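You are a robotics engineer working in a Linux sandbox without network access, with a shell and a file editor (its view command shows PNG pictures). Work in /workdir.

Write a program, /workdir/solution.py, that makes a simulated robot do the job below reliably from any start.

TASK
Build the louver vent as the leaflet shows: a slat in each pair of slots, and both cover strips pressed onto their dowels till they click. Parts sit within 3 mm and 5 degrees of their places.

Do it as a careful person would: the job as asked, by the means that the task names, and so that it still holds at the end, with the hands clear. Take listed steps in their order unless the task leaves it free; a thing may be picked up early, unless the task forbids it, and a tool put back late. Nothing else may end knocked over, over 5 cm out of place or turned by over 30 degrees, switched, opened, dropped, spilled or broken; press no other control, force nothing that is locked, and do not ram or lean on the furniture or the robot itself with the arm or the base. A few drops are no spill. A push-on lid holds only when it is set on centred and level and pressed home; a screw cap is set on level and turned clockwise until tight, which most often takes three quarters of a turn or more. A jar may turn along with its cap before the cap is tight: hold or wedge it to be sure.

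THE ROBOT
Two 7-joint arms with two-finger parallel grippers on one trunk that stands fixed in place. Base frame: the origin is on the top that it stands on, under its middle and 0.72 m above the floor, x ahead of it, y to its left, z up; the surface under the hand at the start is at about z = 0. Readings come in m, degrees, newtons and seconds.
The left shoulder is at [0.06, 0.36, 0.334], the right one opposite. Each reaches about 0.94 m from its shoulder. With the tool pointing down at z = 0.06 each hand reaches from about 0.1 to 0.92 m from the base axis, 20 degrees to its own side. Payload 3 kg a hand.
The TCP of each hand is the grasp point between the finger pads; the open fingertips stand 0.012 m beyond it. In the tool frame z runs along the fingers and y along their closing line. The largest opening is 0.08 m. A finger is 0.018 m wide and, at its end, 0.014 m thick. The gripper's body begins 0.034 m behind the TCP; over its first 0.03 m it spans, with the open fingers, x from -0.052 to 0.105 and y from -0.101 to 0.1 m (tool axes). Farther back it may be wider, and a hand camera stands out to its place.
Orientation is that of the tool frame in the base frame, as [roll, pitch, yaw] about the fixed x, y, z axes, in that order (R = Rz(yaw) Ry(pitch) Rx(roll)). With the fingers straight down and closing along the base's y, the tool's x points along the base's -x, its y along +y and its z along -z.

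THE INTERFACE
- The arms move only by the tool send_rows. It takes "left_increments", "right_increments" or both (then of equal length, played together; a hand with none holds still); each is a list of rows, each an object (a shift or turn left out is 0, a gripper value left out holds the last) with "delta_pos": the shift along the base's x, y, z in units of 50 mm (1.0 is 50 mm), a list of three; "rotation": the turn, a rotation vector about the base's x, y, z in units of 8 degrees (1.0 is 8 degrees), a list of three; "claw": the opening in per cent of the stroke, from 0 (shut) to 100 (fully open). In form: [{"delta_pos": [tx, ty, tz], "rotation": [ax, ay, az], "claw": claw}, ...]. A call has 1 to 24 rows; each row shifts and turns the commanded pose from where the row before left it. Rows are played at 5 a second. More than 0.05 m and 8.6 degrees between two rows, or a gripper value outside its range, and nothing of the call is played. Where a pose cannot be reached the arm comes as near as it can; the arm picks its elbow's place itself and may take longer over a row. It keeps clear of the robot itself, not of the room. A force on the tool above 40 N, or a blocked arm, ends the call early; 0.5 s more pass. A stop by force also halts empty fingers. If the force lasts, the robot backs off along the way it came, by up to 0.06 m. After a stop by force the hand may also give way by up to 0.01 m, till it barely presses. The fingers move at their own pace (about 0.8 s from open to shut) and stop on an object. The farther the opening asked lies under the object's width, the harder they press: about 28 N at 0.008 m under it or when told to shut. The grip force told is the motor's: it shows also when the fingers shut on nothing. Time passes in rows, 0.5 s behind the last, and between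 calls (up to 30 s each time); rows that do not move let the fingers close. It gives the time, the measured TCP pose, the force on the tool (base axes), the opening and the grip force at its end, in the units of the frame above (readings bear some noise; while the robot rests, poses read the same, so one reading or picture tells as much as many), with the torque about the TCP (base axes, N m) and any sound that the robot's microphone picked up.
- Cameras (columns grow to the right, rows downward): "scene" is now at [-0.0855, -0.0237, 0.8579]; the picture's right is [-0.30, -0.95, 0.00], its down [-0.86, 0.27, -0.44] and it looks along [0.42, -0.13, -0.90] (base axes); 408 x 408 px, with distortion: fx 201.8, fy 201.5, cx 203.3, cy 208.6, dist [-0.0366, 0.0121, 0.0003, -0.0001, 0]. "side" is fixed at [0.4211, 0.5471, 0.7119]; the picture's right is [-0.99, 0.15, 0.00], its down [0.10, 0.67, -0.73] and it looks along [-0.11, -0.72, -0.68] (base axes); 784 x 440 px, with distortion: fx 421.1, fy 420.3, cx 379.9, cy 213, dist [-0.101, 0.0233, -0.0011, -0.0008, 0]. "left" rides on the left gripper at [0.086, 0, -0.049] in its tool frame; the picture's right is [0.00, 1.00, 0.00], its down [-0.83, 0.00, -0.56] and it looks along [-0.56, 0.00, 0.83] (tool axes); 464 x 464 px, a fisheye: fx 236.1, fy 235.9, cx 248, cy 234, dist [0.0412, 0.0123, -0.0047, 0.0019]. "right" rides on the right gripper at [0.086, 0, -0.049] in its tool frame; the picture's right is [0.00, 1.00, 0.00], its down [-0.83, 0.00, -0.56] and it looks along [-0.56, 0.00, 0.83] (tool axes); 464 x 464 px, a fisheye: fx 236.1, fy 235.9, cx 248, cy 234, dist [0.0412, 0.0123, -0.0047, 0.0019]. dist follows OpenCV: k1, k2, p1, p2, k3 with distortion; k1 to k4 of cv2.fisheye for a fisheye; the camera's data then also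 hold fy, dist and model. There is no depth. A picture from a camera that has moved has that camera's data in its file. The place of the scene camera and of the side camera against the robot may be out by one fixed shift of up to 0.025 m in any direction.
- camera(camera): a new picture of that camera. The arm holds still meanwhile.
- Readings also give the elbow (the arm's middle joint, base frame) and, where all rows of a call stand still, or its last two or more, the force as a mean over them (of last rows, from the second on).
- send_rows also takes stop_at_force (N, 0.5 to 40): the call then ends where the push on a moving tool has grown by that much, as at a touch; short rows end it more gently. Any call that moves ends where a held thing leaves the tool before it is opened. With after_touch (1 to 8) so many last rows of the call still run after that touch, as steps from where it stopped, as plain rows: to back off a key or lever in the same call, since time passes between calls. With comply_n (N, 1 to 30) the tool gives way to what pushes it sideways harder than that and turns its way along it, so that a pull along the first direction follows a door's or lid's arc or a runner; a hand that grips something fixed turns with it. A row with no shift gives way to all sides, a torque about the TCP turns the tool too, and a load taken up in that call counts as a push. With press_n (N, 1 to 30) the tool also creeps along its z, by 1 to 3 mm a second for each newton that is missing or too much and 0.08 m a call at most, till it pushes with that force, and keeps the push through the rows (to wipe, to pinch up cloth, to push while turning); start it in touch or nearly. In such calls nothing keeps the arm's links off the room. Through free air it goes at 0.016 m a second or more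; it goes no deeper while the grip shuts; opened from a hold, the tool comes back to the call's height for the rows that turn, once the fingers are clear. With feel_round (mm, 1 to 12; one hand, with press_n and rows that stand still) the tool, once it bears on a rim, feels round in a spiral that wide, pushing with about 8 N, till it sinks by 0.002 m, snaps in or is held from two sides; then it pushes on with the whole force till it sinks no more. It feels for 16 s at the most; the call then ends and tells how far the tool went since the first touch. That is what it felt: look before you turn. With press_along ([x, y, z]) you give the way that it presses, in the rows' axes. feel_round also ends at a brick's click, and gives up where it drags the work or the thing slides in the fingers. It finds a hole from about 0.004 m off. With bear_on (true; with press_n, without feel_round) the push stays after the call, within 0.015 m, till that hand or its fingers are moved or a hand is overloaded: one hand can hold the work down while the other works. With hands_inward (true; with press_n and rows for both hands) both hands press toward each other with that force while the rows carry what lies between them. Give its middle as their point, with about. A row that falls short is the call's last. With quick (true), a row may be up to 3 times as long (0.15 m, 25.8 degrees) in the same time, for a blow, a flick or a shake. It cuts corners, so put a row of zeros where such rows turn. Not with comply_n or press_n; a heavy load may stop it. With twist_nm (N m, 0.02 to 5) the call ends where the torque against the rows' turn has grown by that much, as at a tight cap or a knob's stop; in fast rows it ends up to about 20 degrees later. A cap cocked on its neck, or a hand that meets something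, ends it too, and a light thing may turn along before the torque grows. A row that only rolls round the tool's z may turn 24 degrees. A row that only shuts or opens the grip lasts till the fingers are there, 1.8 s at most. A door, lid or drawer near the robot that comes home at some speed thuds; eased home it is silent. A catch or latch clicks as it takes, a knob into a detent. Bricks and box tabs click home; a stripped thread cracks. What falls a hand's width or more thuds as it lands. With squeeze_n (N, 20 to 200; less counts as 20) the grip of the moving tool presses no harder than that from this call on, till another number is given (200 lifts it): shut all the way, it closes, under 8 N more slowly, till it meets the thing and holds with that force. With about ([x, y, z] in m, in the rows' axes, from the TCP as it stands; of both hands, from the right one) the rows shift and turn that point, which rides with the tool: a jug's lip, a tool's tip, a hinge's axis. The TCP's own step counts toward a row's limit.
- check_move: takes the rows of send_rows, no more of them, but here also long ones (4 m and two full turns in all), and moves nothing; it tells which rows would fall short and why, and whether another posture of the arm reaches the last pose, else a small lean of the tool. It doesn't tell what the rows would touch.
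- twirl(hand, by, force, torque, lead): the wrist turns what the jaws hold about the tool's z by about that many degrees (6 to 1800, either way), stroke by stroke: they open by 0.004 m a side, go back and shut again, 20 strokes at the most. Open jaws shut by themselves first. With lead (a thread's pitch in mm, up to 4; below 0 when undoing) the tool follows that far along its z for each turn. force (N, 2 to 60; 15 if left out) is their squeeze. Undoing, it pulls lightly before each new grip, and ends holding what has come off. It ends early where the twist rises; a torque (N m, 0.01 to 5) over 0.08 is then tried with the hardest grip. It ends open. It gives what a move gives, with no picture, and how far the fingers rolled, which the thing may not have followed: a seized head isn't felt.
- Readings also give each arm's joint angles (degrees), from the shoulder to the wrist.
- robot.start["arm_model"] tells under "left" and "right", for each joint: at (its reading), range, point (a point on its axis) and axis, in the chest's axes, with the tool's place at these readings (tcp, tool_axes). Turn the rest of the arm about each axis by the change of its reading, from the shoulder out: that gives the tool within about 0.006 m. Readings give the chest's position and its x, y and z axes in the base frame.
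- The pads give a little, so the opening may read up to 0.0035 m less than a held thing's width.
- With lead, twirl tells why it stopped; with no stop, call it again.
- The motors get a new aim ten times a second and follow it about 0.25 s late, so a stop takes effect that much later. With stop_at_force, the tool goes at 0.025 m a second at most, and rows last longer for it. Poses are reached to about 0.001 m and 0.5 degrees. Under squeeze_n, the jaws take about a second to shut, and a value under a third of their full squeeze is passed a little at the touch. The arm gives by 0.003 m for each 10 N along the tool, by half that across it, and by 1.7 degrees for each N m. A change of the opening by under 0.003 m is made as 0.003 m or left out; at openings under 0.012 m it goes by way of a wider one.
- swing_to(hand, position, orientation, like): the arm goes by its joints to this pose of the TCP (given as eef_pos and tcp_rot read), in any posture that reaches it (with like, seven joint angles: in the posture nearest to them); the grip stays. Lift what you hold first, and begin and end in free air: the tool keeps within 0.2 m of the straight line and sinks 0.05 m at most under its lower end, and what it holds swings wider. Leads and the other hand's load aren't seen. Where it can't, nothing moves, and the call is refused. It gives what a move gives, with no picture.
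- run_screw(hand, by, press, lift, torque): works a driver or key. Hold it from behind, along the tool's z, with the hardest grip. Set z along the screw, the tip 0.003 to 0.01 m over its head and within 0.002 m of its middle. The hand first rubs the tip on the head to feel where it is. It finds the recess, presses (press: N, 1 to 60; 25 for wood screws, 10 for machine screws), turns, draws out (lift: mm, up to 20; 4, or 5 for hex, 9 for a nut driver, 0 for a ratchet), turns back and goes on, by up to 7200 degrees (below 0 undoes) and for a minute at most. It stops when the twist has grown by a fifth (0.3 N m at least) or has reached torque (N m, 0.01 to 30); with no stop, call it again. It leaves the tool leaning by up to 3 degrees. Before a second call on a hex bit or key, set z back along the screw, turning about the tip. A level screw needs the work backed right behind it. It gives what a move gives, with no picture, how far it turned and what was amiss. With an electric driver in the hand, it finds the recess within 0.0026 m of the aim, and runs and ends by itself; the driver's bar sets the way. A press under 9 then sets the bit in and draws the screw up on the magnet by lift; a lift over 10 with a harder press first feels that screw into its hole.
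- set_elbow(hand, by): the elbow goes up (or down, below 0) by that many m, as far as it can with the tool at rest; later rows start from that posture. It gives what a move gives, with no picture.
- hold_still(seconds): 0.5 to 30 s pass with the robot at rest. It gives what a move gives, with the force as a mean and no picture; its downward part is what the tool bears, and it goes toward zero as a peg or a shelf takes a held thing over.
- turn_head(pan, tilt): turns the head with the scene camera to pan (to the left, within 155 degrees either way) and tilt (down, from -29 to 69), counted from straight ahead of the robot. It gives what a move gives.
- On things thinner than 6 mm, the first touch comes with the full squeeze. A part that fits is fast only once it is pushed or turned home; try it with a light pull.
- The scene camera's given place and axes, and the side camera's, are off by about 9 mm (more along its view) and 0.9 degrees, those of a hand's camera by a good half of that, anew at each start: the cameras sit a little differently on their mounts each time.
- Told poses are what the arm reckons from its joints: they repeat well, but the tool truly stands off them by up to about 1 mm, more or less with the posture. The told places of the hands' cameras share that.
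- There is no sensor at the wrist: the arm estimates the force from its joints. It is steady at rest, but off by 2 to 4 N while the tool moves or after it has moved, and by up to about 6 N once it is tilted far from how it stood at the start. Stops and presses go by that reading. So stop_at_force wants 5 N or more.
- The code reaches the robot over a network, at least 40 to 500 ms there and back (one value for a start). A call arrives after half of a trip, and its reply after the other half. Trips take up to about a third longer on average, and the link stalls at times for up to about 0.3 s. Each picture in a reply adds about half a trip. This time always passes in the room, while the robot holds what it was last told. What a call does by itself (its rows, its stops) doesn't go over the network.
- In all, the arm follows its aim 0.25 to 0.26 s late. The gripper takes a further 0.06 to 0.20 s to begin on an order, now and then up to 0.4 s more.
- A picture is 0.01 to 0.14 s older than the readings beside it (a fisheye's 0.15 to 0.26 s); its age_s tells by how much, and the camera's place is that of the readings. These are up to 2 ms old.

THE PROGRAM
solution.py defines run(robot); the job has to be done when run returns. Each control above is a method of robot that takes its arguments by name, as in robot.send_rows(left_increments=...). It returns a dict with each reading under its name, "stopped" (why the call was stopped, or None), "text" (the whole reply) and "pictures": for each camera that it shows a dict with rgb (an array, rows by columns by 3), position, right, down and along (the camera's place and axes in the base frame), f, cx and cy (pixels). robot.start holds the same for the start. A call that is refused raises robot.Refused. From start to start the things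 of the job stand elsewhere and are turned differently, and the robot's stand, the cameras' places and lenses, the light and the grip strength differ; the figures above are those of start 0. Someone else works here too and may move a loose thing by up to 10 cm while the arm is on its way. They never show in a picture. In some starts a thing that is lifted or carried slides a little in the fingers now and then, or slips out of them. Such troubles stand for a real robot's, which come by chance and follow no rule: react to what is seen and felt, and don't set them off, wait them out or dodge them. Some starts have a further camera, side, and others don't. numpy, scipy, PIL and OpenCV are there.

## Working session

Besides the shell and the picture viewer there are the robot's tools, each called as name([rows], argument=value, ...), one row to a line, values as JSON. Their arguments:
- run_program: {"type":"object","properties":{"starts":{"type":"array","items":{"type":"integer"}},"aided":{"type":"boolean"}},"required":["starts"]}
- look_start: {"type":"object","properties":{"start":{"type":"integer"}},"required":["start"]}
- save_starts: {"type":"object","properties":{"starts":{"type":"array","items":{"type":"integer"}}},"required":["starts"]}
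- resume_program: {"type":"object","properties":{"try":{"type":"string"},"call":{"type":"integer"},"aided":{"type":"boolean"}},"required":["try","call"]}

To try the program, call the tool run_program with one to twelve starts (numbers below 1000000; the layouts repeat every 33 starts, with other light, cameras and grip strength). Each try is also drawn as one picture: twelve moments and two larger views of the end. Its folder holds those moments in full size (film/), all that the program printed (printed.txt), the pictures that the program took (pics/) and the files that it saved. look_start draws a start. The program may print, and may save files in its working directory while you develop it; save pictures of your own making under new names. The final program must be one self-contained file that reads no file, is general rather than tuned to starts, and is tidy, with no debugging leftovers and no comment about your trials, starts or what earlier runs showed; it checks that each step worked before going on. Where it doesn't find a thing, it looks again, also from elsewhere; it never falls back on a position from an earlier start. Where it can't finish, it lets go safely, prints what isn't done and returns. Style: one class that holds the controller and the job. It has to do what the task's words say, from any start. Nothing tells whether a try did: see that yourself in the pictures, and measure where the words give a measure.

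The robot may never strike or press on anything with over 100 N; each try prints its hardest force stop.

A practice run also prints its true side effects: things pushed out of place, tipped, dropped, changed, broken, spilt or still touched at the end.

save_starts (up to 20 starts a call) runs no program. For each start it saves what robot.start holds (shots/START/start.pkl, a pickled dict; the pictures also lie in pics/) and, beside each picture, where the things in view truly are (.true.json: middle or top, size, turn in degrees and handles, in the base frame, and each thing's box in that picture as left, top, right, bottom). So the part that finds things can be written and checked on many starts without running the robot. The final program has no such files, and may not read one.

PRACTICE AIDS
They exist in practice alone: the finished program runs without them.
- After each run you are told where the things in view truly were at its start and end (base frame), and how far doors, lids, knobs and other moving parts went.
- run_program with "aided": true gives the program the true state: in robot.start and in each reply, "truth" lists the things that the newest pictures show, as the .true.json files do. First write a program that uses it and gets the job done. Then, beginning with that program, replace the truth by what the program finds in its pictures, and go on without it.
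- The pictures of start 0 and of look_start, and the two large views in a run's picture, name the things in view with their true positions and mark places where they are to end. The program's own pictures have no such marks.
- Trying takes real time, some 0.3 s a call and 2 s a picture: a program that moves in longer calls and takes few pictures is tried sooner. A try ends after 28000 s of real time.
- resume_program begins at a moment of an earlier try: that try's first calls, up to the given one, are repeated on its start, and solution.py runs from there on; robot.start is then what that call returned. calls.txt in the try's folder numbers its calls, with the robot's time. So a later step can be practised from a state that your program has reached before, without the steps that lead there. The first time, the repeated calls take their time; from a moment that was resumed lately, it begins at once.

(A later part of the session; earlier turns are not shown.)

```bash
cd /workdir && cmp solution.py final_062.py && echo same && ls | head -100 && cat q86.py && cat q87.py && ls tries 2>/dev/null | tail -20
```

```text
same
__pycache__
aid_full.py
base.py
brief.py
build.sh
bur.py
cal.pkl
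chk.py
col.py
dev.py
e1.py
e2.py
e3.py
e4.py
e5.py
e6.py
e60.py
e61.py
e62.py
e63.py
e64.py
e65.py
e66.py
e67.py
e68.py
e69.py
e7.py
e70.py
e71.py
e72.py
e80.py
e81.py
e82.py
e83.py
e84.py
e85.py
e86.py
e87.py
e88.py
e89.py
ed.py
ent.py
ent2.py
ent3.py
ent4.py
entered.pkl
ev.py
final.py
final_056.py
final_062.py
fit0.py
fm.py
held.pkl
held.py
home.pkl
kin.py
lay.pkl
lint.py
look1.py
mc.pkl
meet.py
mont.py
moved.py
pics
probeD.pkl
q1.py
q10.py
q11.py
q12.py
q13.py
q14.py
q15.py
q16.py
q17.py
q18.py
q19.py
q2.py
q20.py
q21.py
q22.py
q3.py
q30.py
q31.py
q32.py
q33.py
q34.py
q35.py
q36.py
q37.py
q38.py
q39.py
q4.py
q40.py
q41.py
q42.py
q43.py
q44.py
q45.py
q46.py
q47.py
import sys,glob,json,os
for r in sys.argv[1:]:
    fs=sorted(glob.glob(f'runs/{r}/pics/*.json'),key=lambda f:int(os.path.basename(f).split('_')[0]))
    fs=[f for f in fs if 'true' not in f]; out=[]
    for f in fs[14:]:
        d=json.load(open(f)); p=d['position']; out.append(f"{os.path.basename(f).split('_')[0]}{os.path.basename(f).split('_')[1][0]}:{p[0]*100:.0f},{p[1]*100:.0f},{p[2]*100:.0f}")
    print(r,' '.join(out))
import cv2,glob,numpy as np,sys
items=[(196,370),(196,373),(201,209),(201,232),(201,300),(201,321),(202,309),(202,333),(202,339),(203,248),(203,270),(204,367),(204,389),(205,137),(205,156),(205,205),(205,219),(205,274),(205,391),(205,407)]
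ims=[]
for s,k in items:
    f=glob.glob(f'runs/062_start{s}/pics/{k:03d}_*.png')[0]; im=cv2.resize(cv2.imread(f),(330,330),interpolation=cv2.INTER_AREA)
    cv2.putText(im,f'{s}:{k}',(5,20),0,0.6,(0,255,0),2); ims.append(im)
cv2.imwrite('v/a.png',np.vstack([np.hstack(ims[i:i+5]) for i in range(0,20,5)]))
```

```bash
cd /workdir && for s in 206 207 208 209 210 211 212 213 214 215 216; do echo $s $(wc -l < runs/063_start$s/calls.txt) $(ls runs/063_start$s/pics/*.png | wc -l) $(tail -1 runs/063_start$s/calls.txt | cut -c1-80); done; python3 q86.py 063_start206 063_start207 063_start212 063_start215 063_start213
```

```text
206 384 50 384 597.7 s swing_to
207 422 54 422 582.8 s swing_to
208 374 48 374 564.5 s swing_to
209 380 47 380 596.1 s swing_to
210 390 48 390 513.6 s swing_to
211 375 47 375 562.2 s swing_to
212 475 59 475 794.3 s swing_to
213 400 50 400 548.8 s swing_to
214 372 48 372 553.7 s swing_to
215 436 54 436 586.3 s swing_to
216 391 47 391 543.9 s swing_to
063_start206 047l:44,29,30 055r:34,-46,29 063l:44,-38,14 080l:53,-25,13 094l:53,-22,17 100l:41,-41,14 116l:52,-22,14 127l:51,-19,18 133l:38,28,14 147l:36,-19,13 157l:36,-16,17 163l:40,31,14 180l:36,-16,13 192l:36,-13,17 198l:42,34,14 214l:36,-13,13 225l:36,-10,17 231l:45,37,14 244l:36,-11,13 253l:36,-8,17 259l:39,-44,15 271l:50,-8,15 281l:50,-5,18 287r:27,-44,16 300r:40,-6,15 311r:40,-3,19 317r:26,-48,16 330r:40,-3,15 338r:40,0,19 346l:26,4,12 358l:47,6,12 381l:18,11,14 395l:28,36,58 397r:28,-36,57 403l:19,13,12 415l:41,6,12
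063_start207 043r:36,-51,29 048r:33,22,29 054r:22,18,14 069r:36,-30,13 082r:36,-27,17 089r:23,21,14 107r:36,-27,13 119r:36,-24,17 125r:24,25,14 143r:36,-24,13 155r:36,-21,17 161r:25,29,14 178r:36,-21,13 188r:36,-18,17 193r:30,-60,14 210r:36,-18,13 221r:36,-16,17 226r:29,-57,14 243r:36,-16,13 258r:37,-55,29 261r:37,-44,23 264r:28,-55,23 267r:37,-66,23 273r:29,-57,14 289r:36,-16,13 301r:36,-13,17 306r:30,-53,14 319r:37,-13,14 331r:38,-10,17 337r:29,-49,14 350r:37,-10,14 360r:38,-8,17 366r:27,-45,14 382r:37,-7,14 394r:37,-5,18 401l:28,-6,12 413l:48,1,12 435l:10,-1,12 446l:41,1,12 450l:41,1,11
063_start212 045r:36,-48,29 050r:36,26,29 057r:34,-36,14 075r:37,-25,14 088r:38,-22,17 095r:33,17,14 110r:36,-22,13 121r:36,-19,17 127r:30,20,14 145r:36,-19,13 157r:36,-16,17 163r:28,23,14 180r:36,-16,13 204l:34,29,30 207l:34,40,24 210l:25,29,24 213l:34,18,24 220r:28,23,14 236r:36,-16,13 245r:36,-13,17 251r:25,26,14 264r:36,-14,13 275r:36,-11,17 281r:32,-40,14 294r:37,-11,14 316r:38,-42,29 321r:38,-31,23 326r:29,-42,23 330r:38,-53,23 336r:32,-40,14 349r:37,-11,14 361r:37,-8,17 367r:31,-43,14 380r:37,-8,14 391r:37,-5,17 398r:29,-47,14 410r:37,-5,14 422r:37,-2,17 428r:28,-51,14 441r:37,-3,14 452r:38,0,17 460l:26,0,12 471l:48,6,12 494l:20,10,14 509l:41,10,14
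063_start215 044r:44,-42,29 051l:34,33,30 058l:53,-33,14 072l:52,-20,14 086l:51,-17,17 094r:39,-37,14 111r:38,-17,14 124r:38,-14,17 131r:27,27,14 145r:36,-14,13 158r:36,-11,17 165r:36,-11,17 170r:26,31,14 187r:36,-11,13 199r:36,-8,17 205r:25,34,14 222r:36,-9,13 234r:36,-6,17 239r:39,-41,14 252r:38,-6,14 264r:38,-3,17 270r:37,-45,14 286r:36,-3,13 296r:36,0,17 301r:37,-49,14 317r:36,-0,13 334r:44,-49,29 339r:44,-38,23 343r:35,-49,23 347r:44,-60,23 354r:37,-49,14 370r:36,-0,13 381r:36,3,17 386r:40,41,14 403r:38,2,14 412r:38,6,17 418r:20,3,12 430r:48,-17,12 452l:22,-4,12 467l:41,11,12
063_start213 044r:39,-35,29 052l:30,36,30 058l:50,-23,14 076l:48,-15,13 090l:48,-12,17 096l:51,-27,14 110l:48,-12,13 123l:48,-9,17 130r:39,-37,14 148r:32,-9,13 160r:32,-6,17 167r:39,-41,14 184r:31,-6,13 194r:31,-3,17 199r:40,-45,14 216r:31,-3,13 225r:31,-0,17 230r:19,38,14 247r:31,-1,13 259r:31,2,17 264r:21,41,14 277r:31,2,13 289r:31,5,17 294r:24,44,14 310r:31,5,13 320r:31,8,17 326l:29,45,16 339l:36,7,15 351l:35,10,19 358r:22,-8,14 370r:43,-11,14 402l:28,36,58 404r:28,-36,57 410r:17,-2,14 425r:36,-13,14 428r:36,-13,13
```

```bash
cd /workdir && cat > q88.py <<'E'
import cv2,glob,numpy as np,sys
items=[(206,395),(206,397),(207,243),(207,258),(207,273),(212,180),(212,204),(212,220),(212,294),(212,316),(215,158),(215,165),(215,317),(215,334),(215,354),(213,402),(213,404),(213,425),(207,446),(207,450)]
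ims=[]
for s,k in items:
    f=glob.glob(f'runs/063_start{s}/pics/{k:03d}_*.png')[0]; im=cv2.resize(cv2.imread(f),(330,330),interpolation=cv2.INTER_AREA)
    cv2.putText(im,f'{s}:{k}',(5,20),0,0.6,(0,255,0),2); ims.append(im)
cv2.imwrite('v/a.png',np.vstack([np.hstack(ims[i:i+5]) for i in range(0,20,5)]))
E
python3 q88.py; ls runs/063_start215; cat runs/063_start215/printed.txt
```

```text
calls.txt
film
film.png
pics
printed.txt
solution.py
```

View /workdir/v/a.png

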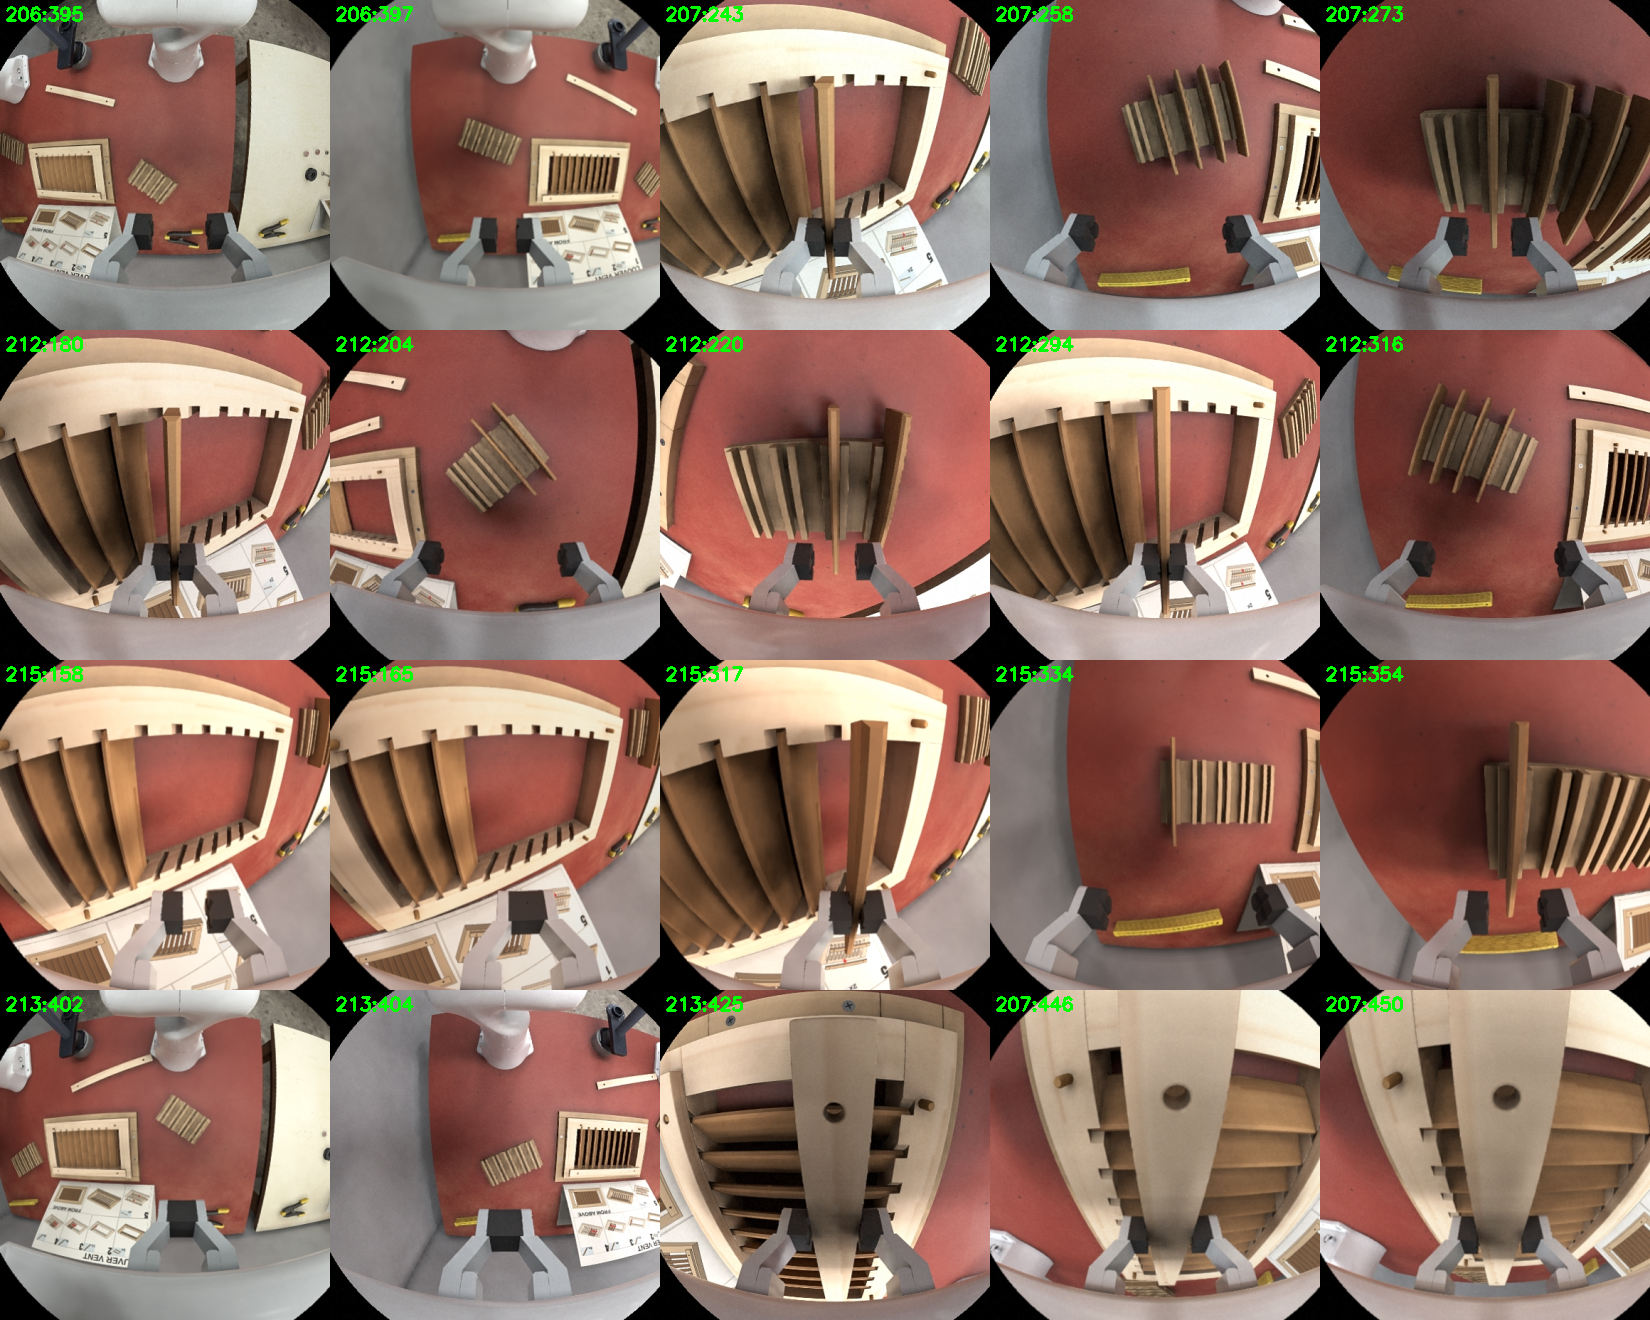

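run_program(starts=[217,218,219,220,221,222,223,224,225,226])

```text
start 217: the program ran to its end; ended at 489 s after 375 calls; force stops 0; side effects: none; picture: runs/064_start217/film.png
truly, at the start (base frame, m): louver slat middle [0.509, 0.356, 0.031], turned -52.0 degrees; louver slat middle [0.534, 0.325, 0.031], turned -52.0 degrees; louver slat middle [0.558, 0.293, 0.031], turned -52.0 degrees; louver slat middle [0.583, 0.261, 0.031], turned -52.0 degrees; louver slat middle [0.437, -0.292, 0.031], turned -112.0 degrees; louver slat middle [0.422, -0.329, 0.031], turned -112.0 degrees; louver slat middle [0.407, -0.366, 0.031], turned -112.0 degrees; louver slat middle [0.392, -0.403, 0.031], turned -112.0 degrees; louver slat middle [0.378, -0.44, 0.031], turned -112.0 degrees; cover strip middle [0.148, 0.057, 0.006], turned 94.0 degrees; cover strip middle [0.276, 0.035, 0.006], turned 85.0 degrees; leaflet middle [0.701, -0.045, 0.133], turned -86.0 degrees; slat stand middle [0.407, -0.366, 0.012], turned -22.0 degrees; louver frame middle [0.445, -0.03, 0.023], turned -90.0 degrees; slat stand middle [0.546, 0.309, 0.012], turned 38.0 degrees
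truly, at the end (base frame, m): louver slat middle [0.446, -0.001, 0.02], turned -90.0 degrees; louver slat middle [0.445, -0.029, 0.02], turned -90.0 degrees; louver slat middle [0.446, -0.057, 0.02], turned -90.0 degrees; louver slat middle [0.446, 0.027, 0.02], turned -90.0 degrees; louver slat middle [0.445, -0.141, 0.02], turned -90.0 degrees; louver slat middle [0.445, -0.113, 0.02], turned -90.0 degrees; louver slat middle [0.446, -0.085, 0.02], turned -90.0 degrees; louver slat middle [0.445, 0.055, 0.02], turned -90.0 degrees; louver slat middle [0.446, 0.083, 0.02], turned -90.0 degrees; cover strip middle [0.362, -0.029, 0.042], turned 90.0 degrees; cover strip middle [0.528, -0.03, 0.042], turned 90.0 degrees

start 218: the program ran to its end; ended at 537 s after 362 calls; force stops 0; side effects: none; picture: runs/064_start218/film.png
truly, at the start (base frame, m): louver slat middle [0.39, 0.451, 0.031], turned -120.0 degrees; louver slat middle [0.37, 0.416, 0.031], turned -120.0 degrees; louver slat middle [0.351, 0.381, 0.031], turned -120.0 degrees; louver slat middle [0.331, 0.346, 0.031], turned -120.0 degrees; louver slat middle [0.412, -0.229, 0.031], turned -82.0 degrees; louver slat middle [0.417, -0.269, 0.031], turned -82.0 degrees; louver slat middle [0.423, -0.308, 0.031], turned -82.0 degrees; louver slat middle [0.428, -0.348, 0.031], turned -82.0 degrees; louver slat middle [0.434, -0.387, 0.031], turned -82.0 degrees; cover strip middle [0.149, -0.022, 0.006], turned 77.0 degrees; cover strip middle [0.262, -0.073, 0.006], turned 77.0 degrees; leaflet middle [0.701, 0.09, 0.133], turned -89.0 degrees; slat stand middle [0.423, -0.308, 0.012], turned 8.0 degrees; folding rule middle [0.73, -0.4, 0.017], turned -80.0 degrees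; louver frame middle [0.445, 0.07, 0.023], turned -90.0 degrees
truly, at the end (base frame, m): louver slat middle [0.446, 0.155, 0.02], turned -90.0 degrees; louver slat middle [0.445, 0.183, 0.02], turned -90.0 degrees; louver slat middle [0.446, 0.099, 0.02], turned -90.0 degrees; louver slat middle [0.445, 0.071, 0.02], turned -90.0 degrees; louver slat middle [0.445, -0.041, 0.02], turned -90.0 degrees; louver slat middle [0.446, -0.013, 0.02], turned -90.0 degrees; louver slat middle [0.446, 0.015, 0.02], turned -90.0 degrees; louver slat middle [0.446, 0.043, 0.02], turned -90.0 degrees; louver slat middle [0.445, 0.127, 0.02], turned -90.0 degrees; cover strip middle [0.528, 0.07, 0.042], turned 90.0 degrees; cover strip middle [0.362, 0.07, 0.042], turned 90.0 degrees

start 219: the program ran to its end; ended at 517 s after 380 calls; force stops 0; side effects: none; picture: runs/064_start219/film.png
truly, at the start (base frame, m): louver slat middle [0.434, 0.396, 0.031], turned -74.0 degrees; louver slat middle [0.445, 0.357, 0.031], turned -74.0 degrees; louver slat middle [0.456, 0.319, 0.031], turned -74.0 degrees; louver slat middle [0.466, 0.28, 0.031], turned -74.0 degrees; louver slat middle [0.416, -0.32, 0.031], turned -77.0 degrees; louver slat middle [0.425, -0.359, 0.031], turned -77.0 degrees; louver slat middle [0.433, -0.398, 0.031], turned -77.0 degrees; louver slat middle [0.442, -0.437, 0.031], turned -77.0 degrees; louver slat middle [0.451, -0.476, 0.031], turned -77.0 degrees; cover strip middle [0.137, 0.027, 0.006], turned -103.0 degrees; cover strip middle [0.28, -0.056, 0.006], turned -93.0 degrees; leaflet middle [0.704, -0.002, 0.133], turned -91.0 degrees; slat stand middle [0.433, -0.398, 0.012], turned 13.0 degrees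; louver frame middle [0.445, -0.03, 0.023], turned -90.0 degrees; folding rule middle [0.73, -0.5, 0.017], turned -80.0 degrees; slat stand middle [0.45, 0.338, 0.012], turned 16.0 degrees
truly, at the end (base frame, m): louver slat middle [0.445, 0.083, 0.02], turned -90.0 degrees; louver slat middle [0.445, 0.055, 0.02], turned -90.0 degrees; louver slat middle [0.445, -0.057, 0.02], turned -90.0 degrees; louver slat middle [0.445, -0.113, 0.02], turned -90.0 degrees; louver slat middle [0.446, -0.141, 0.02], turned -90.0 degrees; louver slat middle [0.445, -0.085, 0.02], turned -90.0 degrees; louver slat middle [0.446, -0.029, 0.02], turned -90.0 degrees; louver slat middle [0.446, -0.001, 0.02], turned -90.0 degrees; louver slat middle [0.445, 0.027, 0.02], turned -90.0 degrees; cover strip middle [0.528, -0.029, 0.042], turned -90.0 degrees; cover strip middle [0.362, -0.029, 0.042], turned -90.0 degrees

start 220: the program ran to its end; ended at 486 s after 369 calls; force stops 0; side effects: none; picture: runs/064_start220/film.png
truly, at the start (base frame, m): louver slat middle [0.34, 0.433, 0.031], turned -103.0 degrees; louver slat middle [0.331, 0.395, 0.031], turned -103.0 degrees; louver slat middle [0.322, 0.356, 0.031], turned -103.0 degrees; louver slat middle [0.313, 0.317, 0.031], turned -103.0 degrees; louver slat middle [0.405, -0.27, 0.031], turned -102.0 degrees; louver slat middle [0.397, -0.309, 0.031], turned -102.0 degrees; louver slat middle [0.389, -0.348, 0.031], turned -102.0 degrees; louver slat middle [0.38, -0.387, 0.031], turned -102.0 degrees; louver slat middle [0.372, -0.427, 0.031], turned -102.0 degrees; cover strip middle [0.133, 0.004, 0.006], turned -80.0 degrees; cover strip middle [0.227, 0.022, 0.006], turned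 -86.0 degrees; slat stand middle [0.389, -0.348, 0.012], turned -12.0 degrees; leaflet middle [0.673, 0.057, 0.133], turned -91.0 degrees; folding rule middle [0.68, -0.45, 0.017], turned -80.0 degrees; spring clamp middle [0.701, 0.486, 0.012], turned -98.0 degrees; louver frame middle [0.395, 0.02, 0.023], turned -90.0 degrees
truly, at the end (base frame, m): louver slat middle [0.396, 0.133, 0.02], turned -90.0 degrees; louver slat middle [0.395, 0.049, 0.02], turned -90.0 degrees; louver slat middle [0.396, 0.021, 0.02], turned -90.0 degrees; louver slat middle [0.395, -0.007, 0.02], turned -90.0 degrees; louver slat middle [0.395, -0.091, 0.02], turned -90.0 degrees; louver slat middle [0.395, -0.063, 0.02], turned -90.0 degrees; louver slat middle [0.396, -0.035, 0.02], turned -90.0 degrees; louver slat middle [0.396, 0.077, 0.02], turned -90.0 degrees; louver slat middle [0.395, 0.105, 0.02], turned -90.0 degrees; cover strip middle [0.313, 0.02, 0.042], turned -90.0 degrees; cover strip middle [0.479, 0.021, 0.042], turned -90.0 degrees

start 221: the program ran to its end; ended at 611 s after 384 calls; force stops 0; side effects: none; picture: runs/064_start221/film.png
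truly, at the start (base frame, m): louver slat middle [0.449, 0.447, 0.031], turned -81.0 degrees; louver slat middle [0.455, 0.408, 0.031], turned -81.0 degrees; louver slat middle [0.461, 0.368, 0.031], turned -81.0 degrees; louver slat middle [0.468, 0.329, 0.031], turned -81.0 degrees; louver slat middle [0.552, -0.279, 0.031], turned -116.0 degrees; louver slat middle [0.535, -0.315, 0.031], turned -116.0 degrees; louver slat middle [0.518, -0.351, 0.031], turned -116.0 degrees; louver slat middle [0.5, -0.387, 0.031], turned -116.0 degrees; louver slat middle [0.483, -0.423, 0.031], turned -116.0 degrees; cover strip middle [0.12, 0.001, 0.006], turned -79.0 degrees; cover strip middle [0.275, 0.091, 0.006], turned -90.0 degrees; leaflet middle [0.701, 0.081, 0.133], turned -83.0 degrees; slat stand middle [0.518, -0.351, 0.012], turned -26.0 degrees; slat stand middle [0.458, 0.388, 0.012], turned 9.0 degrees; louver frame middle [0.445, 0.02, 0.023], turned -90.0 degrees
truly, at the end (base frame, m): louver slat middle [0.445, 0.133, 0.02], turned -90.0 degrees; louver slat middle [0.445, 0.105, 0.02], turned -90.0 degrees; louver slat middle [0.445, 0.077, 0.02], turned -90.0 degrees; louver slat middle [0.445, 0.049, 0.02], turned -90.0 degrees; louver slat middle [0.445, -0.091, 0.02], turned -90.0 degrees; louver slat middle [0.445, -0.063, 0.02], turned -90.0 degrees; louver slat middle [0.446, -0.035, 0.02], turned -90.0 degrees; louver slat middle [0.445, -0.007, 0.02], turned -90.0 degrees; louver slat middle [0.445, 0.021, 0.02], turned -90.0 degrees; cover strip middle [0.362, 0.02, 0.042], turned -90.0 degrees; cover strip middle [0.528, 0.02, 0.042], turned -90.0 degrees

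start 222: the program ran to its end; ended at 575 s after 451 calls; force stops 0; side effects: none; picture: runs/064_start222/film.png
truly, at the start (base frame, m): louver slat middle [0.575, 0.391, 0.031], turned -120.0 degrees; louver slat middle [0.555, 0.357, 0.031], turned -120.0 degrees; louver slat middle [0.535, 0.322, 0.031], turned -120.0 degrees; louver slat middle [0.515, 0.288, 0.031], turned -120.0 degrees; louver slat middle [0.344, -0.278, 0.031], turned -83.0 degrees; louver slat middle [0.349, -0.318, 0.031], turned -83.0 degrees; louver slat middle [0.354, -0.358, 0.031], turned -83.0 degrees; louver slat middle [0.359, -0.397, 0.031], turned -83.0 degrees; louver slat middle [0.364, -0.437, 0.031], turned -83.0 degrees; cover strip middle [0.149, 0.096, 0.006], turned -106.0 degrees; cover strip middle [0.255, -0.024, 0.006], turned -87.0 degrees; leaflet middle [0.692, -0.075, 0.133], turned -89.0 degrees; folding rule middle [0.73, -0.5, 0.017], turned -80.0 degrees; slat stand middle [0.354, -0.358, 0.012], turned 7.0 degrees; louver frame middle [0.445, -0.03, 0.023], turned -90.0 degrees; slat stand middle [0.545, 0.34, 0.012], turned -30.0 degrees
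truly, at the end (base frame, m): louver slat middle [0.446, 0.027, 0.02], turned -90.0 degrees; louver slat middle [0.446, -0.001, 0.02], turned -90.0 degrees; louver slat middle [0.445, -0.029, 0.02], turned -90.0 degrees; louver slat middle [0.445, -0.057, 0.02], turned -90.0 degrees; louver slat middle [0.446, -0.141, 0.02], turned -90.0 degrees; louver slat middle [0.445, -0.113, 0.02], turned -90.0 degrees; louver slat middle [0.445, -0.085, 0.02], turned -90.0 degrees; louver slat middle [0.446, 0.083, 0.02], turned -90.0 degrees; louver slat middle [0.445, 0.055, 0.02], turned -90.0 degrees; cover strip middle [0.363, -0.029, 0.042], turned -90.0 degrees; cover strip middle [0.529, -0.029, 0.042], turned -90.0 degrees

start 223: the program ran to its end; ended at 587 s after 352 calls; force stops 0; side effects: none; picture: runs/064_start223/film.png
truly, at the start (base frame, m): louver slat middle [0.38, 0.345, 0.031], turned -130.0 degrees; louver slat middle [0.354, 0.314, 0.031], turned -130.0 degrees; louver slat middle [0.328, 0.284, 0.031], turned -130.0 degrees; louver slat middle [0.303, 0.253, 0.031], turned -130.0 degrees; louver slat middle [0.337, -0.275, 0.031], turned -96.0 degrees; louver slat middle [0.332, -0.315, 0.031], turned -96.0 degrees; louver slat middle [0.328, -0.355, 0.031], turned -96.0 degrees; louver slat middle [0.324, -0.395, 0.031], turned -96.0 degrees; louver slat middle [0.32, -0.434, 0.031], turned -96.0 degrees; cover strip middle [0.158, 0.116, 0.006], turned 71.0 degrees; cover strip middle [0.259, -0.009, 0.006], turned -89.0 degrees; louver frame middle [0.445, -0.03, 0.023], turned -90.0 degrees; leaflet middle [0.716, -0.061, 0.133], turned -88.0 degrees; folding rule middle [0.73, -0.5, 0.017], turned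 -80.0 degrees; slat stand middle [0.341, 0.299, 0.012], turned -40.0 degrees; slat stand middle [0.328, -0.355, 0.012], turned -6.0 degrees
truly, at the end (base frame, m): louver slat middle [0.445, 0.054, 0.02], turned 90.0 degrees; louver slat middle [0.445, 0.026, 0.02], turned 90.0 degrees; louver slat middle [0.445, -0.001, 0.02], turned 90.0 degrees; louver slat middle [0.445, -0.029, 0.02], turned 90.0 degrees; louver slat middle [0.445, -0.141, 0.02], turned -90.0 degrees; louver slat middle [0.445, -0.114, 0.02], turned -90.0 degrees; louver slat middle [0.445, -0.086, 0.02], turned -90.0 degrees; louver slat middle [0.445, -0.057, 0.02], turned -90.0 degrees; louver slat middle [0.446, 0.083, 0.02], turned -90.0 degrees; cover strip middle [0.362, -0.03, 0.042], turned 90.0 degrees; cover strip middle [0.528, -0.03, 0.042], turned -90.0 degrees

start 224: the program ran to its end; ended at 692 s after 521 calls; force stops 0; side effects: none; picture: runs/064_start224/film.png
truly, at the start (base frame, m): louver slat middle [0.431, 0.385, 0.031], turned -84.0 degrees; louver slat middle [0.435, 0.345, 0.031], turned -84.0 degrees; louver slat middle [0.439, 0.305, 0.031], turned -84.0 degrees; louver slat middle [0.443, 0.266, 0.031], turned -84.0 degrees; louver slat middle [0.35, -0.293, 0.031], turned -113.0 degrees; louver slat middle [0.335, -0.329, 0.031], turned -113.0 degrees; louver slat middle [0.319, -0.366, 0.031], turned -113.0 degrees; louver slat middle [0.303, -0.403, 0.031], turned -113.0 degrees; louver slat middle [0.288, -0.44, 0.031], turned -113.0 degrees; cover strip middle [0.163, -0.038, 0.006], turned -96.0 degrees; cover strip middle [0.271, -0.064, 0.006], turned -95.0 degrees; slat stand middle [0.319, -0.366, 0.012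], turned -23.0 degrees; leaflet middle [0.692, -0.122, 0.133], turned -95.0 degrees; louver frame middle [0.445, -0.03, 0.023], turned -90.0 degrees; folding rule middle [0.73, -0.5, 0.017], turned -80.0 degrees; slat stand middle [0.437, 0.325, 0.012], turned 6.0 degrees
truly, at the end (base frame, m): louver slat middle [0.445, 0.026, 0.02], turned -90.0 degrees; louver slat middle [0.445, -0.002, 0.02], turned -90.0 degrees; louver slat middle [0.445, -0.03, 0.02], turned -90.0 degrees; louver slat middle [0.445, -0.058, 0.02], turned -90.0 degrees; louver slat middle [0.445, -0.142, 0.02], turned -90.0 degrees; louver slat middle [0.445, -0.114, 0.02], turned -90.0 degrees; louver slat middle [0.445, -0.086, 0.02], turned -90.0 degrees; louver slat middle [0.445, 0.054, 0.02], turned -90.0 degrees; louver slat middle [0.445, 0.082, 0.02], turned -90.0 degrees; cover strip middle [0.362, -0.03, 0.042], turned -90.0 degrees; cover strip middle [0.528, -0.03, 0.042], turned -90.0 degrees

start 225: the program ran to its end; ended at 518 s after 374 calls; force stops 0; side effects: none; picture: runs/064_start225/film.png
truly, at the start (base frame, m): louver slat middle [0.285, 0.356, 0.031], turned -74.0 degrees; louver slat middle [0.296, 0.318, 0.031], turned -74.0 degrees; louver slat middle [0.308, 0.28, 0.031], turned -74.0 degrees; louver slat middle [0.319, 0.241, 0.031], turned -74.0 degrees; louver slat middle [0.46, -0.346, 0.031], turned -121.0 degrees; louver slat middle [0.44, -0.381, 0.031], turned -121.0 degrees; louver slat middle [0.419, -0.415, 0.031], turned -121.0 degrees; louver slat middle [0.398, -0.449, 0.031], turned -121.0 degrees; louver slat middle [0.377, -0.483, 0.031], turned -121.0 degrees; cover strip middle [0.179, -0.058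, 0.006], turned -79.0 degrees; cover strip middle [0.263, -0.074, 0.006], turned -94.0 degrees; leaflet middle [0.713, 0.058, 0.133], turned -87.0 degrees; louver frame middle [0.445, -0.03, 0.023], turned -90.0 degrees; slat stand middle [0.419, -0.415, 0.012], turned -31.0 degrees; folding rule middle [0.73, -0.5, 0.017], turned -80.0 degrees
truly, at the end (base frame, m): louver slat middle [0.446, -0.001, 0.02], turned -90.0 degrees; louver slat middle [0.445, -0.057, 0.02], turned -90.0 degrees; louver slat middle [0.446, -0.085, 0.02], turned -90.0 degrees; louver slat middle [0.446, -0.113, 0.02], turned -90.0 degrees; louver slat middle [0.446, -0.141, 0.02], turned -90.0 degrees; louver slat middle [0.446, -0.029, 0.02], turned -90.0 degrees; louver slat middle [0.446, 0.027, 0.02], turned -90.0 degrees; louver slat middle [0.446, 0.055, 0.02], turned -90.0 degrees; louver slat middle [0.446, 0.083, 0.02], turned -90.0 degrees; cover strip middle [0.363, -0.029, 0.042], turned -90.0 degrees; cover strip middle [0.529, -0.029, 0.042], turned -90.0 degrees

start 226: the program ran to its end; ended at 545 s after 366 calls; force stops 1, the hardest at 40 N; side effects: none; picture: runs/064_start226/film.png
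truly, at the start (base frame, m): louver slat middle [0.099, 0.158, 0.031], turned -46.0 degrees; louver slat middle [0.127, 0.129, 0.031], turned -46.0 degrees; louver slat middle [0.155, 0.1, 0.031], turned -46.0 degrees; louver slat middle [0.182, 0.071, 0.031], turned -46.0 degrees; louver slat middle [0.571, -0.313, 0.031], turned -18.0 degrees; louver slat middle [0.609, -0.326, 0.031], turned -18.0 degrees; louver slat middle [0.647, -0.338, 0.031], turned -18.0 degrees; louver slat middle [0.685, -0.35, 0.031], turned -18.0 degrees; louver slat middle [0.723, -0.363, 0.031], turned -18.0 degrees; cover strip middle [0.123, -0.194, 0.006], turned 166.0 degrees; cover strip middle [0.314, -0.194, 0.006], turned -47.0 degrees; leaflet middle [0.618, 0.09, 0.133], turned -44.0 degrees; louver frame middle [0.407, -0.06, 0.023], turned -45.0 degrees; slat stand middle [0.647, -0.338, 0.012], turned 72.0 degrees
truly, at the end (base frame, m): louver slat middle [0.327, 0.02, 0.02], turned -45.0 degrees; louver slat middle [0.367, -0.019, 0.02], turned -45.0 degrees; louver slat middle [0.387, -0.039, 0.02], turned -45.0 degrees; louver slat middle [0.406, -0.059, 0.02], turned -45.0 degrees; louver slat middle [0.486, -0.138, 0.02], turned -45.0 degrees; louver slat middle [0.466, -0.118, 0.02], turned -45.0 degrees; louver slat middle [0.446, -0.099, 0.02], turned -45.0 degrees; louver slat middle [0.426, -0.079, 0.02], turned -45.0 degrees; louver slat middle [0.347, 0.0, 0.02], turned -45.0 degrees; cover strip middle [0.348, -0.118, 0.042], turned 135.0 degrees; cover strip middle [0.465, -0.001, 0.042], turned -45.0 degrees
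```

```bash
cd /workdir && for s in 217 218 219 220 221 222 223 224 225 226; do echo $s $(wc -l < runs/064_start$s/calls.txt) $(ls runs/064_start$s/pics/*.png | wc -l) "printed: $(cat runs/064_start$s/printed.txt | wc -c)"; done; python3 q86.py 064_start219 064_start221 064_start222 064_start224 064_start226; head -5 runs/064_start226/calls.txt; grep -v -E 'send_rows$|camera$|swing_to$|check_move$' runs/064_start226/calls.txt | head
```

```text
217 375 47 printed: 0
218 362 47 printed: 0
219 380 48 printed: 0
220 369 47 printed: 0
221 384 47 printed: 0
222 450 56 printed: 0
223 352 47 printed: 0
224 521 66 printed: 0
225 374 47 printed: 0
226 366 46 printed: 0
064_start219 044r:43,-39,29 052l:45,32,30 060l:33,-34,14 074l:36,-20,13 088l:36,-17,17 095r:38,26,14 113r:36,-17,13 126r:36,-14,17 132r:36,-37,14 145r:37,-14,14 154r:38,-11,17 161r:37,30,14 178r:36,-11,13 190r:36,-8,17 196r:36,-41,14 212r:37,-9,14 221r:37,-6,17 228r:37,-6,17 234r:37,-45,14 247r:37,-6,14 259r:38,-3,17 265r:37,-49,14 278r:36,-3,13 290r:36,0,17 297l:38,34,15 309l:37,-0,14 318l:37,2,17 324l:37,38,15 337l:38,3,14 349l:37,6,17 355l:16,15,14 370l:48,10,14 393l:28,7,14 405l:41,10,14
064_start221 046r:44,-32,29 055l:45,37,30 064r:48,-24,14 079r:36,-15,13 093r:36,-12,17 100r:46,-28,14 118r:36,-12,13 131r:36,-9,17 137r:44,-31,14 151r:36,-9,13 163r:36,-6,17 169r:42,-34,14 186r:36,-6,13 198r:36,-3,17 203r:41,-38,14 217r:36,-3,13 229r:36,-0,17 236l:38,32,14 249l:36,-1,13 258l:36,2,17 264l:39,35,15 280l:37,2,14 292l:38,5,17 298l:39,39,15 314l:38,5,14 326l:38,8,18 332l:38,43,15 345l:38,7,14 357l:37,11,17 364r:27,-4,12 376r:48,-11,12 399r:15,-15,15 414r:41,-13,15
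064_start222 045l:44,37,30 053r:36,-35,29 060l:26,-29,14 077l:36,-20,13 088l:36,-17,17 094l:26,-33,14 107l:36,-17,13 129r:34,-32,29 132r:35,-21,23 135r:26,-32,23 139r:34,-43,23 146l:26,-33,14 159l:36,-17,13 171l:36,-14,17 177l:27,-37,14 192l:36,-14,13 204l:36,-11,17 210l:44,33,14 226l:36,-11,13 238l:36,-9,17 243l:46,36,14 256l:36,-8,13 268l:36,-6,17 274l:48,40,14 290l:36,-6,13 302l:36,-3,17 307l:50,43,14 320l:36,-3,13 331l:36,-0,17 340r:29,-44,14 356r:37,-0,13 367r:38,3,17 374r:29,-40,14 386r:37,3,14 398r:37,5,17 404r:26,-15,14 418l:28,36,58 420r:28,-36,57 426l:23,15,14 441l:48,10,14 465r:11,-3,14 480r:41,-16,14
064_start224 043r:31,-37,29 050l:44,31,30 058l:27,-26,14 074l:36,-20,13 087l:36,-17,17 093l:26,-29,14 110l:36,-17,13 135r:33,-33,29 138r:33,-22,23 141r:24,-33,23 144r:33,-44,23 151l:26,-30,14 164l:36,-17,13 188r:33,-33,29 191r:33,-22,23 194r:24,-33,23 197r:33,-44,23 204l:41,-36,14 220l:53,-17,13 232l:53,-14,17 237l:24,-33,14 252l:36,-14,13 261l:36,-11,17 267r:36,26,14 283r:36,-11,13 295r:36,-8,17 301r:35,30,14 317r:36,-8,13 320r:36,-9,13 335l:44,31,30 340l:44,42,24 344l:35,31,24 348l:44,20,24 356r:35,30,14 369r:36,-8,13 380r:36,-5,17 385r:35,34,14 398r:36,-6,13 410r:36,-3,17 417l:36,38,14 430l:38,-3,14 439l:37,0,17 445l:38,-44,14 457l:53,-0,13 468l:53,3,17 475r:25,-42,16 490r:41,2,15 499r:40,5,19 506l:28,6,14 517l:48,10,14 540l:17,9,14 552l:41,10,14
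064_start226 049r:16,10,29 057r:55,-40,14 075r:46,-24,13 089r:44,-22,17 095r:58,-41,14 113r:44,-22,13 125r:42,-20,17 131r:62,-42,13 148r:42,-20,13 159r:40,-18,17 164r:66,-43,14 181r:40,-18,13 193r:38,-16,17 199r:12,1,14 212r:38,-16,13 224r:36,-14,17 230r:9,4,14 243r:36,-14,13 255r:35,-12,17 260r:7,7,14 277r:34,-12,13 285r:32,-10,17 291r:69,-44,13 303r:33,-10,13 312r:30,-8,17 317r:4,10,14 330r:30,-8,13 342r:28,-6,17 348l:22,-10,12 360l:33,6,12 381l:29,-23,11 393l:51,-21,11
1 2.2 s swing_to
2 4.3 s swing_to
3 5.3 s send_rows
4 5.6 s camera
5 6.7 s send_rows
```

View /workdir/runs/064_start224/film.png

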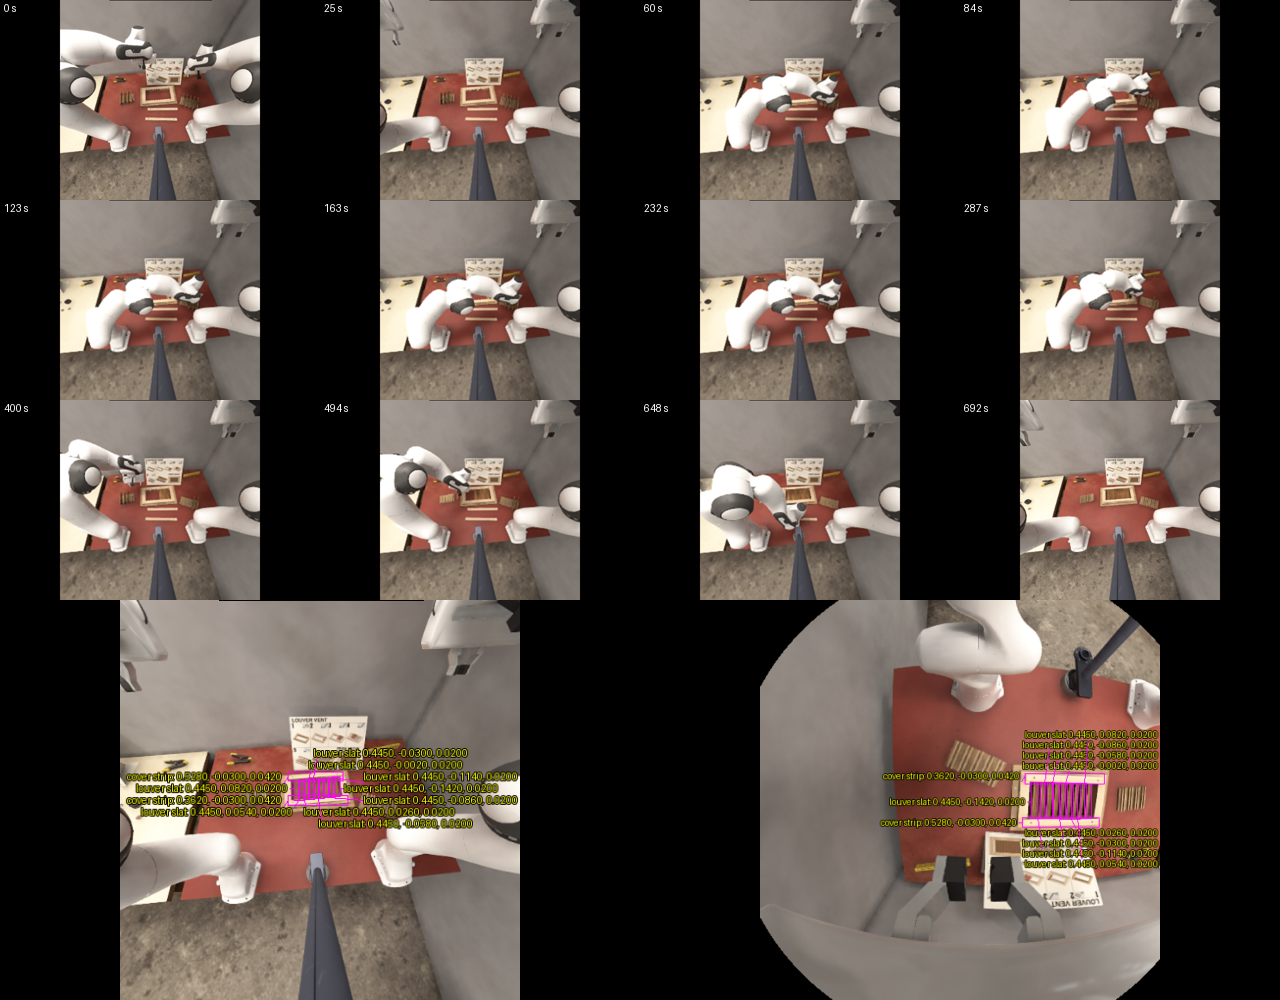

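```bash
cd /workdir && cat > q89.py <<'E'
import cv2,glob,numpy as np,sys
items=[(222,107),(222,129),(222,146),(222,404),(222,420),(224,110),(224,135),(224,164),(224,188),(224,204),(224,317),(224,320),(224,335),(219,221),(219,228)]
ims=[]
for s,k in items:
    f=glob.glob(f'runs/064_start{s}/pics/{k:03d}_*.png')[0]; im=cv2.resize(cv2.imread(f),(330,330),interpolation=cv2.INTER_AREA)
    cv2.putText(im,f'{s}:{k}',(5,20),0,0.6,(0,255,0),2); ims.append(im)
cv2.imwrite('v/a.png',np.vstack([np.hstack(ims[i:i+5]) for i in range(0,15,5)]))
E
python3 q89.py; cmp solution.py final_062.py && cmp solution.py runs/064_start226/solution.py && echo same; grep -n -E '^class |^def |open\(|truth|imwrite|\.save\(' solution.py; grep -n -i -E '#.*(start [0-9]|trial|run [0-9]|earlier|debug)' solution.py; wc -l solution.py
```

```text
same
38:def shift(x=0.0, y=0.0, z=0.0):
44:def turn(axis, degrees):
50:def nudge(step):
57:def rigid(columns, position):
65:def carry(pose, points):
69:def between(a, b):
74:def stepped(pose, move, rotation):
81:def apart(a, b):
85:def raised(pose, dz):
89:def at_height(pose, z):
93:def level(pose, z):
98:def block(pose, size):
105:def heading(v):
109:def best_of(fits):
139:class LouverJob:
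1549:def run(robot):
1550 solution.py
```

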